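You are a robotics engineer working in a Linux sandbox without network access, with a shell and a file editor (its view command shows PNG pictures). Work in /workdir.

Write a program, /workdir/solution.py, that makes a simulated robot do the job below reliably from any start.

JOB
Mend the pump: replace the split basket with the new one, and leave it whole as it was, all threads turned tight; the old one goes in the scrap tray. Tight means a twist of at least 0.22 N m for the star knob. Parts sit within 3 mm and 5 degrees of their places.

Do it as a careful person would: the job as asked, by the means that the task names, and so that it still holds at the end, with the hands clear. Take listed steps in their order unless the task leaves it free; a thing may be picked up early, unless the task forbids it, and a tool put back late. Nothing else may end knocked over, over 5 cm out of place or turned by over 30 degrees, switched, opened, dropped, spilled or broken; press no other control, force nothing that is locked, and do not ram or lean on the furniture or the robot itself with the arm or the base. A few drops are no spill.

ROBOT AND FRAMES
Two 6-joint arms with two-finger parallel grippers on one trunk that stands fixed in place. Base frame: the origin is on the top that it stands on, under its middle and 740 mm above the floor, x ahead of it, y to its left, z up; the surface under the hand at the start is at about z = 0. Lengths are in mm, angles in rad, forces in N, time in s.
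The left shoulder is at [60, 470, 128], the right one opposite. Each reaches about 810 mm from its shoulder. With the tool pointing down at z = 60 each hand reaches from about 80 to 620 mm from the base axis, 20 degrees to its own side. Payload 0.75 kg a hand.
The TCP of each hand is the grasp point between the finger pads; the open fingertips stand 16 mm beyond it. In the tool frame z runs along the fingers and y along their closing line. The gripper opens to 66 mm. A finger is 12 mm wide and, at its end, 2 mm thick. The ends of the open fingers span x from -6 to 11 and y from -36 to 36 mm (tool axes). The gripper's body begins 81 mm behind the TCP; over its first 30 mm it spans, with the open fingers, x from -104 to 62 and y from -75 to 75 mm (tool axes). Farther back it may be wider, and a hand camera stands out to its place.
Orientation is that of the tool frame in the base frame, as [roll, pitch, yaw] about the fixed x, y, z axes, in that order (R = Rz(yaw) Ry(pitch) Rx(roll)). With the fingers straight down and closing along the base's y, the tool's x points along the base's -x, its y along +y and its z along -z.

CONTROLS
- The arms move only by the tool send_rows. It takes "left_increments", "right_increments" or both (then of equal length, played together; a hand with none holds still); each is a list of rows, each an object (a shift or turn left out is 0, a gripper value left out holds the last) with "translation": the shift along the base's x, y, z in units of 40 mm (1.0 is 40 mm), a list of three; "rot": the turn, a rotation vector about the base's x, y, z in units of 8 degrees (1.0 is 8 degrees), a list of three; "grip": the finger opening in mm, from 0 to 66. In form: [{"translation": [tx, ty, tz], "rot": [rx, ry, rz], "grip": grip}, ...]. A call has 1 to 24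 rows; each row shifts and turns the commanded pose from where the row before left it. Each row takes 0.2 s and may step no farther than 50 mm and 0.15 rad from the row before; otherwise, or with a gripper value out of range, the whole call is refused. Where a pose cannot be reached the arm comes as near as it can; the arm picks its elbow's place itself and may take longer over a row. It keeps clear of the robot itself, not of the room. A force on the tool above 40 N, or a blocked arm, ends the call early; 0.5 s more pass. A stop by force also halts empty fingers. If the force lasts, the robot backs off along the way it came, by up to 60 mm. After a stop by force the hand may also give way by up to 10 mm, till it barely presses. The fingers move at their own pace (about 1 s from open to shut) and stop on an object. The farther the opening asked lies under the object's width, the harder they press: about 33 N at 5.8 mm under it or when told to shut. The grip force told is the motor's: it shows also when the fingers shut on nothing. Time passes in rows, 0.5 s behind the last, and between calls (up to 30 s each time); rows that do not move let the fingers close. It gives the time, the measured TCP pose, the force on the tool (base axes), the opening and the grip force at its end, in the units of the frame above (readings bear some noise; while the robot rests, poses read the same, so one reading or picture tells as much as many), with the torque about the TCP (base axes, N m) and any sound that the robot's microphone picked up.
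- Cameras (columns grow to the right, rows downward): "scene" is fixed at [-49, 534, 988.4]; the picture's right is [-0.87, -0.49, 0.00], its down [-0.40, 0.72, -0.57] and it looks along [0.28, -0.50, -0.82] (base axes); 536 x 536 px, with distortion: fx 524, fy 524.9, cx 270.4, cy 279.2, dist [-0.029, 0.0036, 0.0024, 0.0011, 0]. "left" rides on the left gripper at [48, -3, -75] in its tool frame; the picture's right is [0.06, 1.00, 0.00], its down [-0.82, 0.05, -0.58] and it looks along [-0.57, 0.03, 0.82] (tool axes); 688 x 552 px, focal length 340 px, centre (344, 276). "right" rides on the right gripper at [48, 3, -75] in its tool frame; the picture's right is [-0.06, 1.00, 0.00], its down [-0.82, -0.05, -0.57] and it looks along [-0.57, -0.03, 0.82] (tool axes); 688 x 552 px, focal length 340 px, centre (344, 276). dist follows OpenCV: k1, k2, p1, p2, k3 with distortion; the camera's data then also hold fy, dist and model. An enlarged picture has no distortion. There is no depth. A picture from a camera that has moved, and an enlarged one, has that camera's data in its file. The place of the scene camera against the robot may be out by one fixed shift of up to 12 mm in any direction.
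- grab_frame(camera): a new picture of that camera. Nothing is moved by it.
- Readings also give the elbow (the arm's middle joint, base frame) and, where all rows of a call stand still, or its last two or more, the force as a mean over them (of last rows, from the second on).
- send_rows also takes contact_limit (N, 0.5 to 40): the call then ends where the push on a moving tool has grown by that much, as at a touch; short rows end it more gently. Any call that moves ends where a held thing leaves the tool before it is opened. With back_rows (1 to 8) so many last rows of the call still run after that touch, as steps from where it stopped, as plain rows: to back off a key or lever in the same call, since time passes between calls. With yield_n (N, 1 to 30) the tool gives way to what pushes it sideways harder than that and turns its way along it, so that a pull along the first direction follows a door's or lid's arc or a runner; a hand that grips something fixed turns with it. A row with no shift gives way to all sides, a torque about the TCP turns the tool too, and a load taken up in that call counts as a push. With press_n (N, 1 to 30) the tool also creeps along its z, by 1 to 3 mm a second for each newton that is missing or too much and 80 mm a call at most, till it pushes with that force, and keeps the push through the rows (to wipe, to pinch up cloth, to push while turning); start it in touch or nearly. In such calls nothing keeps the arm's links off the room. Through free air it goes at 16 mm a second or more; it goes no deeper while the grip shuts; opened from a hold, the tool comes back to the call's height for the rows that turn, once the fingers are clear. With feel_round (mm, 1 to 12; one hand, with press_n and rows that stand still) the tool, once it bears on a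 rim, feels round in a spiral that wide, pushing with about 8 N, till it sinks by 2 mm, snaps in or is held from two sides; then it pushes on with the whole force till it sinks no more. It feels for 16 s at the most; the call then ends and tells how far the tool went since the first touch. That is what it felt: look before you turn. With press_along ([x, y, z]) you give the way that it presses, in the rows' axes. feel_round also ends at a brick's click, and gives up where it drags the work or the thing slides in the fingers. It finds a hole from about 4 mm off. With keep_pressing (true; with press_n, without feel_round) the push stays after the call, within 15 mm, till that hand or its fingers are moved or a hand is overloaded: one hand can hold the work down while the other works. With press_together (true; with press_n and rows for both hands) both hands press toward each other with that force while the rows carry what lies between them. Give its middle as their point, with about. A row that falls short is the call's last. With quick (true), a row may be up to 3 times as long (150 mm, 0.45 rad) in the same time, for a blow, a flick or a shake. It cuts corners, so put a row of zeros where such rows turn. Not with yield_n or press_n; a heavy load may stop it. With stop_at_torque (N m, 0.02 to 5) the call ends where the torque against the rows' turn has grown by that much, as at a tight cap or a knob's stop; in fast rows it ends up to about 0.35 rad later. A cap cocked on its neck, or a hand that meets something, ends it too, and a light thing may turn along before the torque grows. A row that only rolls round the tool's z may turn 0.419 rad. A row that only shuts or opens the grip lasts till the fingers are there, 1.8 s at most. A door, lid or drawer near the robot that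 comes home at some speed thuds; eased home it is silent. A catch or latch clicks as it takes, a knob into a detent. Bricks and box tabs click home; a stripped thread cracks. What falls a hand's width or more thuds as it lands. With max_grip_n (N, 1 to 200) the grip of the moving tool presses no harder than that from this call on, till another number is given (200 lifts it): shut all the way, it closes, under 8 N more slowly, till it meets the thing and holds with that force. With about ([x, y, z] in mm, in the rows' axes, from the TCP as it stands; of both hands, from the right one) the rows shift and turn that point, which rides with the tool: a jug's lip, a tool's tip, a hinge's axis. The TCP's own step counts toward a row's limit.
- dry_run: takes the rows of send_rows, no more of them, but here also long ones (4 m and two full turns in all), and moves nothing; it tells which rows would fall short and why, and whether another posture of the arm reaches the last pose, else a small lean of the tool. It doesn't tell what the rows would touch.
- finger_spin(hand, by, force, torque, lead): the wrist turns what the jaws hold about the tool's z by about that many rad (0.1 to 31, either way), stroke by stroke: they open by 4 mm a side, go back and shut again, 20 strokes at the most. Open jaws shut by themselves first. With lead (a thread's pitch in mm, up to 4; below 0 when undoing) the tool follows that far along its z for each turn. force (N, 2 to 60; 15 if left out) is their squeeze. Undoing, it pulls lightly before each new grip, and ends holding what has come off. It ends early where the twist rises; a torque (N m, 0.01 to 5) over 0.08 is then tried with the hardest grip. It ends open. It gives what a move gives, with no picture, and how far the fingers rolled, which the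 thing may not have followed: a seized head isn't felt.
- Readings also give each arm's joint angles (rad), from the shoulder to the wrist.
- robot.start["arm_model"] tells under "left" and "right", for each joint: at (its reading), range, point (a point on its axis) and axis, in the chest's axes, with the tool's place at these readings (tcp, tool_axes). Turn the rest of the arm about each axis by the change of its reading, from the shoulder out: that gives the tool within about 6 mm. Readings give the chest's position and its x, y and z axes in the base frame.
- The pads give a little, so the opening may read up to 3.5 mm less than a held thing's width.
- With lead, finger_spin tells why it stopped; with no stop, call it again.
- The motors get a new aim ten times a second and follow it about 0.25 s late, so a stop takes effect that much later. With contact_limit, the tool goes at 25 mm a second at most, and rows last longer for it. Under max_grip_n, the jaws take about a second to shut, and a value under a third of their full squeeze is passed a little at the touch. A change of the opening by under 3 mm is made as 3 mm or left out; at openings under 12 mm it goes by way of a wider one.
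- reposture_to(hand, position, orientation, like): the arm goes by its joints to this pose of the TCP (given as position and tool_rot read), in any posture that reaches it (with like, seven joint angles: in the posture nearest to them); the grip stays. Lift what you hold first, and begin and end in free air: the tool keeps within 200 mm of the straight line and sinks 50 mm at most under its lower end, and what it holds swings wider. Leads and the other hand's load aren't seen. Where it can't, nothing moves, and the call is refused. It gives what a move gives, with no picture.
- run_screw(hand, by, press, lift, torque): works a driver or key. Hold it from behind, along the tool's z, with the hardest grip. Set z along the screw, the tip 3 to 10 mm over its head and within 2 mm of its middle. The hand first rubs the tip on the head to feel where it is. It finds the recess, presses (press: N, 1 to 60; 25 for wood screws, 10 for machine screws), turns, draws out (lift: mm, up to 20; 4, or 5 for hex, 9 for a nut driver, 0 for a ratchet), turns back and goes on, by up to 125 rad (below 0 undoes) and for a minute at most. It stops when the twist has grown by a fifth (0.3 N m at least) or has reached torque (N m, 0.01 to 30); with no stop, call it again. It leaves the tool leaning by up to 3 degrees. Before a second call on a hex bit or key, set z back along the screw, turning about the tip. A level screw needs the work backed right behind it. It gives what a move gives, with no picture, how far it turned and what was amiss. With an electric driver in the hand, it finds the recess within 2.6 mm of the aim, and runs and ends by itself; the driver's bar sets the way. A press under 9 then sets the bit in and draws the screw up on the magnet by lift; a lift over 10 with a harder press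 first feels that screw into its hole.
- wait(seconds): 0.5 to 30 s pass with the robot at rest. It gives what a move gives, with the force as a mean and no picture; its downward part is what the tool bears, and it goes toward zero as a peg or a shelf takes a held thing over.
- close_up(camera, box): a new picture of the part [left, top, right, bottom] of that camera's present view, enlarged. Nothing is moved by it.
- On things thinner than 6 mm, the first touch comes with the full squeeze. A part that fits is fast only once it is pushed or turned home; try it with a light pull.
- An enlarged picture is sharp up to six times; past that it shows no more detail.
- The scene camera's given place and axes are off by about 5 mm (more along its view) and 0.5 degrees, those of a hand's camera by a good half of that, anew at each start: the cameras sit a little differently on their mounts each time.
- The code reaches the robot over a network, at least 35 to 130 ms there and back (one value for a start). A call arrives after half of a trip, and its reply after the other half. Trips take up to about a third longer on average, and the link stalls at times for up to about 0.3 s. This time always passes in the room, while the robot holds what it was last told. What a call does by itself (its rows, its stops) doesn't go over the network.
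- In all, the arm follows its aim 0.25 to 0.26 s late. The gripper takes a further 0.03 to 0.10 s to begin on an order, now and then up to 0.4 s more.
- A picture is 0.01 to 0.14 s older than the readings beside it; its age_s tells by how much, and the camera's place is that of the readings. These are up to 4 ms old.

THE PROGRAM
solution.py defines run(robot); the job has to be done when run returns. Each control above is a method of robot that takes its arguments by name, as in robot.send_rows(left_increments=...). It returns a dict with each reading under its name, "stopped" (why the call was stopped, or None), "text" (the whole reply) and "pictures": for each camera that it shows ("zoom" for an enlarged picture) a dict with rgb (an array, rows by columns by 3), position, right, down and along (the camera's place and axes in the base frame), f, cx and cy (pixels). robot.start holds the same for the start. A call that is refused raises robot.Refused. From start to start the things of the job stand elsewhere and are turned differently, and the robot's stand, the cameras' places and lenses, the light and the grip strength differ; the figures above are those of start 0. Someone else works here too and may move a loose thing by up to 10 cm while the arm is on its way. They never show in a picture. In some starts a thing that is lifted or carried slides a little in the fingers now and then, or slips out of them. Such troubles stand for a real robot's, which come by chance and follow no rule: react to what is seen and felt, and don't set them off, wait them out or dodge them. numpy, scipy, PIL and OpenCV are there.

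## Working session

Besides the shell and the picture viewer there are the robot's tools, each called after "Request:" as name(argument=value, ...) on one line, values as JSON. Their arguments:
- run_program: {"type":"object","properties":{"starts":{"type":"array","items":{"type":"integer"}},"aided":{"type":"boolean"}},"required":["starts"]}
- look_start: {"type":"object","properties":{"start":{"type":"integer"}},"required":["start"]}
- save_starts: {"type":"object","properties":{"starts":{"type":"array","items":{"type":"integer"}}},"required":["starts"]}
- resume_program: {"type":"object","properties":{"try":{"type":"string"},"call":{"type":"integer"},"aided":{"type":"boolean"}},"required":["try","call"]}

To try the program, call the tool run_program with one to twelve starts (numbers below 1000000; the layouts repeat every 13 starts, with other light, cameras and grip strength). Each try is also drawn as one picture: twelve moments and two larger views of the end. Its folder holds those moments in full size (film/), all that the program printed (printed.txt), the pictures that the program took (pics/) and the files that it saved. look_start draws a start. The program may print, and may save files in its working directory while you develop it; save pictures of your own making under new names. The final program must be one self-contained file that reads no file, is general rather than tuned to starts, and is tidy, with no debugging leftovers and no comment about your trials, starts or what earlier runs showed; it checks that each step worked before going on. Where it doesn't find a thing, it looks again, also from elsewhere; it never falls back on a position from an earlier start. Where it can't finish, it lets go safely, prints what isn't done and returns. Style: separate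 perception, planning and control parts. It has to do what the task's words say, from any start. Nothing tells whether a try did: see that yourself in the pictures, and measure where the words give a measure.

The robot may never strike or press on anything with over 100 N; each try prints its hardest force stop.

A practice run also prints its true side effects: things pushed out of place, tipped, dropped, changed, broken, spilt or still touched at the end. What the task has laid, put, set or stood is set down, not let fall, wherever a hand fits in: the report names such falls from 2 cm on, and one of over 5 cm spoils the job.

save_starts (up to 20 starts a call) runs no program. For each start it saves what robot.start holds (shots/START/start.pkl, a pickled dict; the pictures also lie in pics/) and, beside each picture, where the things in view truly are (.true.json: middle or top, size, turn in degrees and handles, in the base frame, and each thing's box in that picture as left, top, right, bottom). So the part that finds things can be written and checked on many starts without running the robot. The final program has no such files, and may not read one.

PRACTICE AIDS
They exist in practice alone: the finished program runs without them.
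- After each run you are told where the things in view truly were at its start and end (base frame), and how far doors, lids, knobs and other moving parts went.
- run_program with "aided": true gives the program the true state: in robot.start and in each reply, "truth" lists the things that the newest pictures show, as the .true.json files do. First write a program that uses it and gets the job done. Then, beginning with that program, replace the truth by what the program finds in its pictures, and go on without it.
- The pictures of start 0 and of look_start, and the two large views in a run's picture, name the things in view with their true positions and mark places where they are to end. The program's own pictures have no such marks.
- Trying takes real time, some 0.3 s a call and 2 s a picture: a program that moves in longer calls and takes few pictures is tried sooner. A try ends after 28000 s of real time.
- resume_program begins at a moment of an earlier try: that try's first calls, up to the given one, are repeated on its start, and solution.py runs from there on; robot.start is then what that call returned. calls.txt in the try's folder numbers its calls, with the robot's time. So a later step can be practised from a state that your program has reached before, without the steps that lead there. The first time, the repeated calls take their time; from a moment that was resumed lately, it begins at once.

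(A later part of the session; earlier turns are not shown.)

```bash
cd /workdir && wc -l src/*.py && cat mk.sh
```

```text
   106 src/a_geom.py
   140 src/b_shape.py
   118 src/c_parts.py
   219 src/d_view.py
    34 src/e_hand.py
   200 src/e_scan.py
    53 src/f_error.py
    70 src/f_world.py
    84 src/g_kin.py
   348 src/h_plan.py
   288 src/k_arm.py
   397 src/m_hand.py
   194 src/n_scout.py
   153 src/z_main.py
  2404 total
#!/bin/sh
cd /workdir; cat src/*.py dev/x.py "$@" > solution.py
```

```bash
cd /workdir && cat src/n_scout.py
```

```text
# =============================================================================
# Control: finding things
# =============================================================================


class Scout:
    """Finds things: any camera may guess where one is, a hand's camera makes sure."""

    MIDDLE = np.array([200.0, 0.0, 0.0])

    def __init__(self, robot, world, hands):
        self.robot, self.world, self.hands = robot, world, hands
        self.shift = np.zeros(3)    # of the scene camera from its given place
        self.hand = None            # the one at work
        self.reviewed = None        # the overview in which things were last checked

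    def engage(self, side):
        """A hand, once the other one is out of its way."""
        for other in self.hands.values():
            if other.side != side:
                other.rest()
        self.hand = self.hands[side]
        return self.hand

    def nearest(self, point):
        return min(self.hands, key=lambda side: length(point - self.hands[side].arm.chain.shoulder))

    def overview(self):
        """A new picture from the scene camera, with the arms masked out."""
        view = View(self.robot.grab_frame(camera="scene")["pictures"]["scene"])
        view.frame = shifted(view.frame, self.shift)
        for hand in self.hands.values():
            _, joints, tool = hand.arm.chain.links(hand.arm.q)
            marks = np.vstack([np.linspace(joints[1], joints[2], 7), np.linspace(joints[2], joints[3], 7)])
            for first in range(len(marks) - 1):
                view.block(marks[first:first + 2], 45)
            view.block(transform(tool, hand.points()))
        return view

    def views(self, near):
        """Pictures to search in, each with the middle and half the side of the area that it is good for."""
        if near is not None:
            with suppress(Mishap):
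                yield self.engage(self.nearest(near)).look_at(near * (1, 1, 0), 400), near * (1, 1, 0), 250
        for hand in self.hands.values():
            hand.rest()
        if self.reviewed is not None:
            yield self.overview().changed_since(self.reviewed), self.MIDDLE, 520
        yield self.overview(), self.MIDDLE, 520
        for swing in (40, 0, 75):
            for side in self.hands:
                hand = self.engage(side)
                hand.rest(swing * DEG)
                view = hand.view()
                yield view, (view.eye + 350 * view.frame[:3, 2]) * (1, 1, 0), 300
            yield self.overview(), self.MIDDLE, 520

    def guesses(self, shape, period, near, taken=()):
        """Frames at which a shape seems to stand, away from the taken ones, as long as there are views."""
        for view, centre, half in self.views(near):
            for fit in candidates(view, shape, period, centre, half, taken)[:2]:
                if fit.is_good(0.35, 16):
                    yield levelled(fit.frame, 0.0)

    def find_pump(self, side=None, but=None):
        """Make sure of the pump's place, with the given hand if the pump is still there; but is a part that may be off it."""
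        world = self.world
        if side is not None:
            hand = self.engage(side)
            if hand.see_pump(hand.look_at(transform(world.pump, UP * 200), 260), (NUDGED, MOVED), but=but):
                return
        for guess in self.guesses(world.pump_shape(but), TURN, None if side is None else world.pump[:3, 3]):
            hand = self.engage(self.nearest(guess[:3, 3]))
            with suppress(Mishap):
                if hand.see_pump(hand.look_at(transform(guess, UP * 200), 290), (GUESSED,), guess, but):
                    return
        raise Failure("the pump is nowhere to be seen")

    def find(self, part, side=None):
        """Make sure of the place of a part that is not on the pump."""
        def shows(side, guess, drift):
            hand, top = self.engage(side), transform(part.frame if guess is None else guess, 2 * part.kind.middle)
            with suppress(Mishap):
                return hand.see_loose(hand.look_at(top, 280), part, drift, guess)

        if part.frame is not None:
            part.trail = part.frame[:3, 3]
            if shows(side or self.nearest(part.trail), None, MOVED):
                return
            if part.kind.leans:
                return self.search(part)
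        for guess in self.guesses(part.kind.shape, part.kind.period, part.trail, self.world.twins(part)):
            if shows(self.nearest(guess[:3, 3]), guess, GUESSED):
                return
        raise Failure(f"the {part.name} is nowhere to be seen")

    def sightings(self, view, part, centre, half):
        """Fits of a part that may lie in any way up to half mm from centre, best first; its twin is masked out."""
        world = self.world
        for twin in world.twins(part):
            view.block(transform(twin, part.kind.shape.skin()), 3)
        return fallen_candidates(view, part.kind, world.landing_areas(part, centre, half), [(world.things(part), np.eye(4))])

    def inspect(self, part, point):
        """Look closely at how a part stands or lies near a point; tells whether it is there."""
        world, hand = self.world, self.engage(self.nearest(point))
        view = hand.look_at(point, 230)
        if length((point - world.pump[:3, 3])[:2]) < 150:
            hand.see_pump(view, but=part)
        fit = by_merit(fit_freely(view, part.kind, guess.frame, hand.in_the_way(part), 9)
                       for guess in self.sightings(view, part, point, 100)[:4])[0]
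        if not fit.is_good(0.62, 0.3 * len(part.kind.whole.edges)):
            return False
        world.note_landing(part, fit.frame)
        if lean_of(fit.frame) < 12 * DEG and fit.frame[2, 3] < 12:
            hand.see_loose(view, part, GUESSED, levelled(fit.frame, 0.0))
        return True

    def search(self, part):
        """Find a part, from its trail outward, in whatever way it has come to rest."""
        tried = []
        for view, centre, half in self.views(part.trail):
            for guess in self.sightings(view, part, centre, half)[:6]:
                point = transform(guess.frame, part.kind.middle)
                if guess.is_good(0.45, 40) and self.world.table.clearance(point) > -30 and all(length(point - other) > 60 for other in tried):
                    tried.append(point)
                    with suppress(Mishap):
                        if self.inspect(part, point):
                            return
        raise Failure(f"the {part.name} is nowhere to be seen")

    def sees_on_pump(self, part):
        """Look at how a part sits on the pump; tells whether it is there."""
        view = self.hand.look_at(transform(self.world.frame_of(part), UP * part.kind.handle), 200)
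        self.hand.see_pump(view, (NUDGED, MOVED), but=part)
        return self.hand.see_mount(view, part, spread(3, 3, 4, 3, 3, 4))

    def track(self, part):
        """Find out where a part is after a mishap."""
        world = self.world
        if world.frame_of(part) is not None:
            part.trail = world.frame_of(part)[:3, 3]
        if part.frame is None and length((part.trail - (world.pump @ part.seat)[:3, 3])[:2]) < 80:
            part.mount = part.seat
            self.find_pump(self.hand.side, part)
        self.search(part)

    def review(self):
        """Follow, from the scene camera, things that have been moved; tells whether there were any."""
        world, view = self.world, self.overview()
        self.reviewed = view
        before = [world.pump] + [part.frame for part in world.parts]
        world.pump = followed(view, world.pump_shape(), TURN, world.pump, (), [(world.loose(), np.eye(4))])
        for part in world.parts:
            if part.frame is not None and not part.fallen:
                part.frame = followed(view, part.kind.shape, part.kind.period, part.frame, world.twins(part),
                                      [(world.things(part), np.eye(4))])
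        return any(then is not now for then, now in zip(before, [world.pump] + [part.frame for part in world.parts]))

    @staticmethod
    def calibrate(hand):
        for swing in (20, 0, 50):
            hand.rest(swing * DEG)
            if hand.arm.calibrate():
                return
        raise Failure(f"the {hand.side} camera does not show its fingers")

    def survey(self):
        """Find the pump, the new basket and the tray."""
        world = self.world
        for side in self.hands:
            self.calibrate(self.engage(side))
        self.find_pump()
        self.find_pump(max(self.hands, key=lambda side: side != self.nearest(world.pump[:3, 3])))
        for hand in self.hands.values():
            hand.rest()
        view = self.overview()
        fit = search_shape(view, world.pump_shape(), world.pump, spread(20, 20, 0.1, 0.01, 0.01, 0.01), radius=24)
        if fit.is_good(0.4):
            self.shift = (world.pump - fit.frame)[:3, 3]
        self.find(world.new)
        self.find(world.tray)

    def map_table(self, swings):
        """Add what the cameras show of the bare table, with each arm swung in by these angles (degrees)."""
        world = self.world
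        for side in self.hands:
            hand = self.engage(side)
            for swing in swings:
                hand.rest(swing * DEG)
                for view, weight in ((self.overview(), 0.3), (hand.view(), 1.0)):
                    world.table.observe(view, weight, world.things(), world.things() + ROBOT)
```

```bash
cd /workdir && cat src/z_main.py
```

```text
# =============================================================================
# Control: the job
# =============================================================================


class Job:
    def __init__(self, robot):
        self.world = world = World()
        arms = [Arm(robot, side) for side in ("left", "right")]
        self.planner = Planner(world, {arm.side: arm.chain for arm in arms})
        self.hands = {arm.side: Hand(arm, world, self.planner) for arm in arms}
        self.scout = Scout(robot, world, self.hands)
        self.steps = ([(part, ANYWHERE) for part in world.knobs + [world.bar, world.lid]] + [(world.old, TRAY_PLACE)]
                      + [(part, SEAT) for part in [world.new, world.lid, world.bar] + world.knobs])

    def run(self):
        self.prepare()
        self.work()
        self.scout.review()
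        if not self.is_in_tray(self.world.old):
            self.steps.append((self.world.old, TRAY_PLACE))
            self.work()

    def work(self):
        while self.steps:
            self.bring(*self.steps[0])
            self.steps.pop(0)

    def prepare(self):
        self.scout.survey()
        for swings in ((45, 0), (90, 20)):
            self.scout.map_table(swings)
            if self.planner.keep_berths():
                return
        raise Failure("there is no room on the table for the parts")

    def bring(self, part, goal):
        """Carry a part, and put right what goes wrong, till it is seen at its goal."""
        trouble = None
        for _ in range(10):
            try:
                if trouble is not None:
                    self.empty_hand(part)
                    self.scout.track(part)
                    trouble = None
                else:
                    self.carry(part, goal)
                if self.has_arrived(part, goal):
                    return
            except Mishap as mishap:
                trouble = mishap
        raise Failure(str(trouble or f"the {part.name} does not come to rest at its place"))

    def plan(self, part, goal):
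        """The way to carry a part; where there is none, the table is looked over for more room."""
        way = self.planner.carry(part, goal)
        if way is None:
            self.scout.map_table((70, 35, 0))
            way = self.planner.carry(part, goal)
        if way is None:
            raise Failure(f"no hand can bring the {part.name} to the {goal}")
        return way

    def carry(self, part, goal):
        """Take a part to its goal, or a stage toward it."""
        scout = self.scout
        scout.review()
        side = self.plan(part, goal).side
        if goal == TRAY_PLACE:
            scout.find(self.world.tray)
        if goal == SEAT or part.mount is not None:
            scout.find_pump(side)
        if part.mount is None:
            scout.find(part, side)
        way = self.plan(part, goal)
        hand, fallen = scout.engage(way.side), part.fallen
        if goal == SEAT and part.kind is STAR_KNOB and part.mount is not None and not part.tight:
            hand.screw_home(part, False)
        else:
            hand.take(part, way.hold)
        if hand.part is not None:
            self.put(hand, way.goal, way.relay)
            if fallen:
                scout.track(part)
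            elif way.goal != SEAT:
                hand.see_closely(part)

    def put(self, hand, goal, place=None):
        """Bring the held part to a place at its goal, planning anew where things have been moved meanwhile."""
        for _ in range(3):
            places = [place] if place is not None else [frame for _, frame in self.planner.places(hand.side, hand.part, hand.hold, goal)]
            place = hand.hover(places, goal == SEAT)
            if not self.scout.review():
                break
            place = None
        else:
            raise Mishap("things don't stay where they are")
        if goal == SEAT:
            hand.fit_on(place)
        else:
            hand.set_down(place)

    def empty_hand(self, part):
        hand = self.scout.hand
        hand.come_clear(part)
        if hand.part is not None:
            self.put(hand, ANYWHERE)

    def has_arrived(self, part, goal):
        if goal == SEAT:
            return part.mount is not None and (part.tight or part.kind is not STAR_KNOB) and self.is_seated(part)
        if part.frame is None or goal == ANYWHERE:
            return part.frame is not None and not part.fallen
        if length((part.frame - self.world.tray.frame)[:2, 3]) < 110:
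            self.scout.find(self.world.tray, self.scout.hand.side)
        return self.is_in_tray(part)

    def is_in_tray(self, part):
        middle = within(self.world.tray.frame, transform(part.frame, part.kind.middle))
        return np.abs(middle[:2]).max() < 40 and middle[2] < 72

    def is_seated(self, part):
        """Look at how a part sits on the pump."""
        if not self.scout.sees_on_pump(part):
            raise Mishap(f"the {part.name} is not on the pump")
        miss = difference(part.mount, part.seat)
        turn = wrap(yaw_of(part.mount) - yaw_of(part.seat), part.kind.period) if part.kind.flat else 0.0
        if length(miss[:2]) > 4.5 or abs(miss[2]) > 2.8 or max(lean_of(part.mount), abs(turn)) > 4 * DEG:
            return False
        part.mount, part.berth = levelled(part.mount, part.seat[2, 3]), None
        return True

    def leave(self):
        """Set down what is still held and take the hands away."""
        for _ in range(3 if self.steps and self.scout.hand is not None else 0):
            with suppress(Mishap, Failure):
                self.empty_hand(self.steps[0][0])
                break
        for hand in self.hands.values():
            with suppress(Mishap, Failure):
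                hand.rest()


def run(robot):
    job = Job(robot)
    try:
        job.run()
    except (Failure, Mishap) as trouble:
        print(f"Stopped: {trouble}.")
        print("Not done: " + "; ".join(f"{part.name} to the {goal}" for part, goal in job.steps) + ".")
    job.leave()
```

```bash
cd /workdir && cat src/m_hand.py
```

```text
# =============================================================================
# Control: what one hand does with its camera and its fingers
# =============================================================================

NUDGED, SET_DOWN, MOVED, GUESSED = (1.5, 0.5), (4, 2), (12, 5), (25, 6)     # how far a thing may be off: mm, degrees
FIRM, STRONG, MEDIUM, LIGHT, FAINT = 200, 20, 12, 8, 2                      # grips, N
SNUG, TIGHT = 0.14, 0.42                                                    # twists on a knob, N m


def fit_part(view, kind, frame, doubt, pivot, others=(), radius=15):
    """Fit a part whose pose is roughly known; a knob may be turned any way."""
    turns = (0, -20, 20) if kind is STAR_KNOB else (0,)
    return best_of([search_shape(view, kind.shape, frame @ upright(0, 0, 0, turn * DEG), doubt, pivot, others, radius)
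                    for turn in turns])


class Hand:
    def __init__(self, arm, world, planner):
        self.arm, self.side, self.world, self.planner = arm, arm.side, world, planner
        self.part = self.hold = None    # what is held, and its pose in the tool's frame

    # --- going ---

    def points(self):
        """Points on the hand and its load, in the tool's frame."""
        load = [] if self.part is None else [transform(self.hold, self.part.kind.shape.skin())]
        return np.vstack([hand_points(self.arm.opening)] + load)

    def way_to(self, goal):
        return self.planner.route(self.side, self.arm.tool, goal, self.points(), self.world.things() + NO_GO)

    def travel(self, goal):
        """Go to a pose, clear of everything."""
        route = self.way_to(goal)
        if not route:
            raise Mishap(f"the {self.side} hand has no clear way")
        self.arm.sweep(route)

    def rest(self, swing=0.0):
        goal = self.planner.rest_pose(self.side, swing)
        if length(difference(goal, self.arm.tool) * [1, 1, 1, 200, 200, 200]) > 45:
            self.travel(goal)

    def look_at(self, point, distance):
        for goal in self.planner.look_poses(self.side, point, distance):
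            route = self.way_to(goal)
            if route:
                self.arm.sweep(route)
                return self.view()
        raise Mishap(f"the {self.side} hand can't get a look")

    # --- seeing ---

    def view(self):
        """A new picture, from which the hold of a held part is corrected."""
        view = self.arm.view()
        if self.part is not None:
            self.see_hold(view)
        return view

    def see_hold(self, view):
        tool, kind = self.arm.tool, self.part.kind
        if self.arm.opening < kind.width - 6:
            raise Mishap(f"the {self.part.name} slipped out of the fingers")
        axes = np.kron(np.eye(2), (tool @ self.hold)[:3, :3] @ level_axes(inverse(self.hold)))
        doubt = axes @ spread(0.6 if kind is CLAMP_BAR else 2.5, 0.5, 3, 1, 4, 1) @ axes.T
        if kind is STAR_KNOB:
            doubt += spread(0, 0, 0, 2, 2, 12)
        fit = fit_part(view, kind, tool @ self.hold, doubt, transform(tool @ self.hold, UP * kind.handle), radius=30)
        if fit.is_good(0.5):
            self.hold = inverse(tool) @ fit.frame
        return fit.is_good(0.5)

    def in_the_way(self, part=None):
        """What may hide a loose part, or else the pump, as (shape, frame) pairs."""
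        things = self.world.loose() if part is None else self.world.things(part)
        held = [] if self.part is None else [(self.part.kind.shape, self.arm.tool @ self.hold)]
        return [(things, np.eye(4))] + held

    def see_pump(self, view, drifts=(NUDGED,), guess=None, but=None):
        """Correct the pump's place; tells whether the picture shows it."""
        for drift in drifts:
            frame = self.arm.locate(view, self.world.pump_shape(but), self.world.pump if guess is None else guess,
                                    drift, self.in_the_way())
            if frame is not None:
                self.world.pump = frame
                return True
        return False

    def see_loose(self, view, part, drift=MOVED, guess=None):
        """Correct the place of a part that is not on its seat; tells whether the picture shows it."""
        if guess is None and part.fallen:
            fit = fit_freely(view, part.kind, part.frame, self.in_the_way(part), 60)
            frame = fit.frame if fit.is_good(0.55) else None
        else:
            frame, others = part.frame if guess is None else guess, self.in_the_way(part)
            if part.kind is STRAINER_BASKET and drift != SET_DOWN:
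                frame = frame @ handle_turn(view, self.arm.match(view, BASKET, frame, drift, others)[0].frame)
            frame = self.arm.locate(view, part.kind.shape, frame, drift, others)
        if frame is not None:
            part.frame = frame
        return frame is not None

    def see_mount(self, view, part, doubt):
        """Correct where a part sits on the pump; tells whether the picture shows it."""
        frame = self.world.frame_of(part)
        others = [(self.world.pump_shape(part), self.world.pump)]
        fit = fit_part(view, part.kind, frame, doubt, transform(frame, UP * part.kind.handle), others)
        if fit.is_good(0.55):
            part.mount = inverse(self.world.pump) @ fit.frame
        return fit.is_good(0.55)

    def see_closely(self, part):
        """Correct the place of a part that is under the hand."""
        view = self.view()
        if part.mount is None:
            seen = self.see_loose(view, part, SET_DOWN)
        else:
            self.see_pump(view)
            seen = self.see_mount(view, part, spread(1.5, 1.5, 1, 0.3, 0.3, 12 if part.kind is STAR_KNOB else 1))
        if not seen:
            raise Mishap(f"the {part.name} is not where it was")

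    # --- taking ---

    def reach(self, part, hold):
        """Put the open fingers round a part; gives the tool's axes there."""
        arm, world, kind = self.arm, self.world, part.kind
        before = world.frame_of(part)
        arm.grip(opening_for(part))
        self.travel(backed(before @ inverse(hold)))
        self.see_closely(part)
        frame = world.frame_of(part)
        shift = transform(frame, UP * kind.handle) - transform(before, UP * kind.handle)
        grasp = frame @ inverse(hold) if part.flat else shifted(before @ inverse(hold), shift)
        arm.settle(backed(grasp), 3.0, tries=2)
        for _ in range(2):
            arm.glide(grasp, 8)
            if arm.tool[2, 3] < grasp[2, 3] + 6:
                break
        else:
            raise Mishap(f"the fingers met something at the {part.name}")
        arm.settle(grasp, 1.0, pad_of(kind), tries=4)
        return grasp[:3, :3]

    def clasp(self, part, force):
        """Shut the fingers on a part; gives the hold."""
        hold = inverse(self.arm.tool) @ self.world.frame_of(part)
        if not part.kind.width - 4.5 <= self.arm.grip(0, force) <= part.width + 4.5:
            raise Mishap(f"the fingers missed the {part.name}")
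        return shifted(hold, (0, -transform(hold, UP * part.kind.handle)[1], 0))

    def adopt(self, part, hold):
        self.part, self.hold, self.arm.load = part, hold, part.kind.weight
        part.frame, part.mount, part.tight = None, None, False

    def lift(self, height, guarded):
        """Draw the held part straight up; where guarded, bit by bit, letting go if it is caught."""
        arm, name = self.arm, self.part.name
        start = arm.tool
        for rise in (7, 16, 28) if guarded else ():
            arm.glide(shifted(start, UP * rise), 5, free=False)
            if arm.tool[2, 3] < start[2, 3] + rise - 9:
                arm.glide(start, 5, free=False)
                self.let_go()
                raise Mishap(f"the {name} is caught")
        arm.glide(shifted(start, UP * height), 10)

    def take(self, part, hold):
        on_pump, raised = part.mount is not None, self.world.frame_of(part)[2, 3] > RIM_Z / 2
        axes = self.reach(part, hold)
        if on_pump and part.kind is STAR_KNOB:
            Knobwork(self, part, axes).unscrew()
        else:
            self.adopt(part, self.clasp(part, FIRM))
            self.lift(lift_for(part, on_pump), on_pump or raised)
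        self.view()

    def come_clear(self, part):
        """Get away from the work on a part after a mishap, with the part if it is still held."""
        arm = self.arm
        if self.part is not None and arm.grip(0, FIRM) < part.kind.width - 6:
            self.let_go()
        if self.part is None:
            arm.grip(OPEN)
            if arm.tool[2, 3] < 300:
                self.withdraw()
            return
        frame = arm.tool @ self.hold
        on_pump = length((frame - self.world.pump @ part.seat)[:2, 3]) < 40
        rise = (part.seat[2, 3] if on_pump else 0.0) + lift_for(part, on_pump) - frame[2, 3]
        if rise > 5:
            self.lift(rise, on_pump and rise > 28)
        self.view()

    # --- putting ---

    def over(self, frame, height):
        """The tool pose that holds the part so high over frame."""
        return shifted(frame, UP * height) @ inverse(self.hold)

    def height_over(self, frame):
        return (self.arm.tool @ self.hold)[2, 3] - frame[2, 3]

    def lower(self, frame, beyond):
        """Lower the held part toward frame, and up to beyond mm past it, till it bears; gives its height over frame."""
        height = aim = self.height_over(frame)
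        while aim > -beyond and height - aim < 4 + np.clip(height - 1, 0, 3):
            aim = min(aim, height + 2) - 3
            self.arm.glide(self.over(frame, aim), 4, free=False)
            height = self.height_over(frame)
        return height

    def let_go(self):
        """Open the fingers; gives where the part was."""
        frame, part = self.arm.tool @ self.hold, self.part
        self.arm.relax()
        self.arm.grip(min(OPEN, max(self.arm.opening + 16, opening_for(part))))
        self.part, self.hold, self.arm.load, part.trail = None, None, 0.0, frame[:3, 3]
        return frame

    def withdraw(self):
        self.arm.glide(backed(self.arm.tool))

    def hover(self, places, on_pump):
        """Carry the held part to over the first of the places to which there is a way; gives that one."""
        for frame in places[:12]:
            route = self.way_to(self.over(frame, lift_for(self.part, on_pump) + (0 if on_pump else frame[2, 3])))
            if route:
                self.arm.sweep(route)
                return frame
        raise Mishap(f"the {self.side} hand can't get to a place for the {self.part.name}")

    def set_down(self, frame):
        """Stand the held part on the table or in the tray."""
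        part = self.part
        self.view()
        self.arm.glide(self.over(frame, 12))
        if not -14 < self.lower(frame, 22) < 10:
            self.world.table.rule_out(frame[:3, 3])
            raise Mishap(f"the {part.name} finds no stand there")
        part.frame = levelled(self.let_go(), frame[2, 3])
        self.withdraw()

    def fit_on(self, frame):
        """Put the held part on the pump."""
        arm, world, part, kind = self.arm, self.world, self.part, self.part.kind
        mount = shifted(inverse(world.pump) @ frame, UP * THREAD * (kind is STAR_KNOB))
        self.see_pump(self.view(), (NUDGED, MOVED))
        for offset in ((0, 0), (1, 0), (-1, 0), (0, 0), (2, 0), (-2, 0), (0, 1), (0, -1), (1, 1), (-1, -1), (1, -1), (-1, 1)):
            arm.settle(self.over(world.pump @ mount, self.height_over(world.pump @ mount)), 3.0, tries=1)
            arm.glide(self.over(world.pump @ mount, kind.entry + 5), 8)
            self.see_pump(self.view())
            frame = shifted(world.pump @ mount, level_axes(arm.tool)[:, :2] @ offset * 1.4 * kind.play)
            arm.settle(self.over(frame, kind.entry + 3), 0.7 * kind.play, self.hold[:3, 3])
            if self.lower(frame, 8) < min(4.0, 0.6 * kind.entry):
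                part.mount = mount
                if kind is not STAR_KNOB:
                    self.let_go()
                    return self.withdraw()
                if Knobwork(self, part, arm.tool[:3, :3]).takes_thread():
                    return self.screw_home(part, True)
        raise Mishap(f"the {part.name} does not go into its place")

    def screw_home(self, knob, on_thread):
        """Screw down a knob that is on its stud; if it turns out not to be on the thread, it is left in the hand."""
        holds = self.planner.holds(self.side, knob, self.world.frame_of(knob), True)
        if not holds:
            raise Mishap("the star knob is out of reach")
        work = Knobwork(self, knob, self.reach(knob, holds[0][1]))
        if on_thread or not work.comes_off():
            work.screw()
            self.withdraw()


class Knobwork:
    """A hand at a knob on its stud.  Its turn counts clockwise from above, from the tool axes of the grasp."""

    def __init__(self, hand, knob, axes):
        self.hand, self.arm, self.world, self.knob, self.axes = hand, hand.arm, hand.world, knob, axes
        self.swing = hand.planner.swing(hand.side, self.world.frame_of(knob), axes)
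        self.unseen = 0.0   # how far the knob has been turned since the last look at it

    @property
    def turn(self):
        return wrap(bearing(self.axes[:, 1]) - bearing(self.arm.tool[:3, 1]))

    def grasp(self, turn):
        return grasp_of(STAR_KNOB, self.world.frame_of(self.knob), turn_z(-turn) @ self.axes)

    def spin(self, turn, pace=0.41, press=0.0, **options):
        """Bring the hand round the knob's axis to a turn; tells whether a torque limit ended that."""
        if hangs_straight(self.axes):
            return self.arm.roll(turn - self.turn, pace, **options)
        return self.arm.orbit(self.world.frame_of(self.knob)[:3, 3], turn - self.turn, pace, press, **options)

    def look(self):
        """Correct the pump's place by the knob's, and the knob's height where the count of its turns is clearly wrong."""
        knob, before = self.knob, self.knob.mount
        if not self.hand.see_mount(self.hand.view(), knob, spread(1.5, 1.5, 2, 0.1, 0.1, 12)):
            raise Mishap("the star knob is not where it was")
        shift = self.world.pump[:3, :3] @ (knob.mount - before)[:3, 3]
        self.world.pump = shifted(self.world.pump, shift * (1, 1, 0))
        knob.mount = upright(*before[:2, 3], before[2, 3] + shift[2] * (abs(shift[2]) > 2.5), yaw_of(knob.mount))
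        self.unseen = 0.0

    def regrip(self, turn):
        """Let go and bring the open fingers round to a turn."""
        self.spin(turn, grip=opening_for(self.knob))
        if self.unseen > 1.5 * TURN:
            self.look()
        self.arm.settle(self.grasp(turn), 1.3, tries=3)

    def stroke(self, turn, force, limit, pace=0.41, press=0.0):
        """Grip the knob and go to a turn, or till the twist has grown by limit; gives the angle and whether it has."""
        knob, before = self.knob, self.turn
        stiff = self.spin(turn, pace, press, grip=0, max_grip_n=force, stop_at_torque=limit)
        if abs(self.arm.opening - STAR_KNOB.width) > 4.5:
            raise Mishap("the fingers missed the star knob")
        angle = self.turn - before
        height = np.clip(knob.mount[2, 3] - angle * PITCH / TURN, KNOB_Z, KNOB_Z + THREAD)
        knob.mount = levelled(knob.mount @ upright(0, 0, 0, -angle), height)
        centred = length((self.arm.tool - self.grasp(self.turn))[:2, 3]) < 3
        self.unseen += abs(angle) if centred else math.inf
        return abs(angle), stiff

    def comes_off(self):
        """Draw the knob up with a grip too faint to lift the pump; tells whether it is still in the fingers then."""
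        hand, arm, knob = self.hand, self.arm, self.knob
        start, hold = arm.tool, hand.clasp(knob, FAINT)
        with suppress(Mishap):
            arm.glide(shifted(start, UP * 27), 5, free=False)
        if arm.tool[2, 3] > start[2, 3] + 21 and arm.opening > STAR_KNOB.width - 3:
            hand.adopt(knob, hold)
            arm.grip(0, FIRM)
            return True
        arm.grip(opening_for(self.knob))
        self.unseen = math.inf
        return False

    def takes_thread(self):
        """Start the held knob, which is pressed on its stud, on the thread; where it doesn't take, it is held over it."""
        self.hand.part = None
        self.stroke(0.6, FIRM, TIGHT, 0.2, 2.0)
        self.arm.relax()
        return not self.comes_off()

    def unscrew(self):
        """Turn the knob off its stud, never letting go of it where it may be free; ends holding it."""
        left, unsure = (KNOB_Z + THREAD - self.knob.mount[2, 3]) / PITCH * TURN + 0.8, 1.6
        if left < 1.5 * TURN and self.comes_off():
            return
        turned = 0.0
        while turned < 2.5 * THREAD / PITCH * TURN:
            start, last = min(left, self.swing), left < max(self.swing, unsure + 0.2)
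            self.regrip(start)
            angle, stiff = self.stroke(0.0 if last else max(-self.swing, start - left + unsure),
                                       *((STRONG, 2.0) if turned < 2 else (LIGHT, TIGHT)))
            turned, left = turned + max(angle, 0.5), left - angle
            if last or stiff:
                if self.comes_off():
                    return
                left = max(left, 1.3)
        raise Mishap("the star knob does not come off")

    def screw(self):
        """Turn the knob down its thread and tighten it."""
        turned = 0.0
        while turned < 1.6 * THREAD / PITCH * TURN:
            self.regrip(-self.swing)
            left = (self.knob.mount[2, 3] - KNOB_Z) / PITCH * TURN
            angle, stiff = self.stroke(self.swing, MEDIUM, SNUG, 0.41 if left > 2 * self.swing + 0.5 else 0.11)
            turned += max(angle, 0.5)
            if (stiff or self.arm.twist > SNUG) and self.tighten():
                self.knob.tight = True
                return
        raise Mishap("the star knob does not go tight")

    def tighten(self):
        """Turn the knob slowly, grip by grip, till it stands the twist that is due; gives up if it still runs freely."""
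        arm = self.arm
        self.unseen = math.inf
        for _ in range(6):
            self.regrip(0.0)
            arm.grip(0, FIRM)
            twists = [0.0]
            while len(twists) <= 10 and twists[-1] < TIGHT:
                arm.roll(0.03)
                twists.append(arm.twist)
            if len(twists) <= 7:
                arm.grip(opening_for(self.knob))
                return True
            if max(twists[-3:]) < SNUG:
                break
        return False
```

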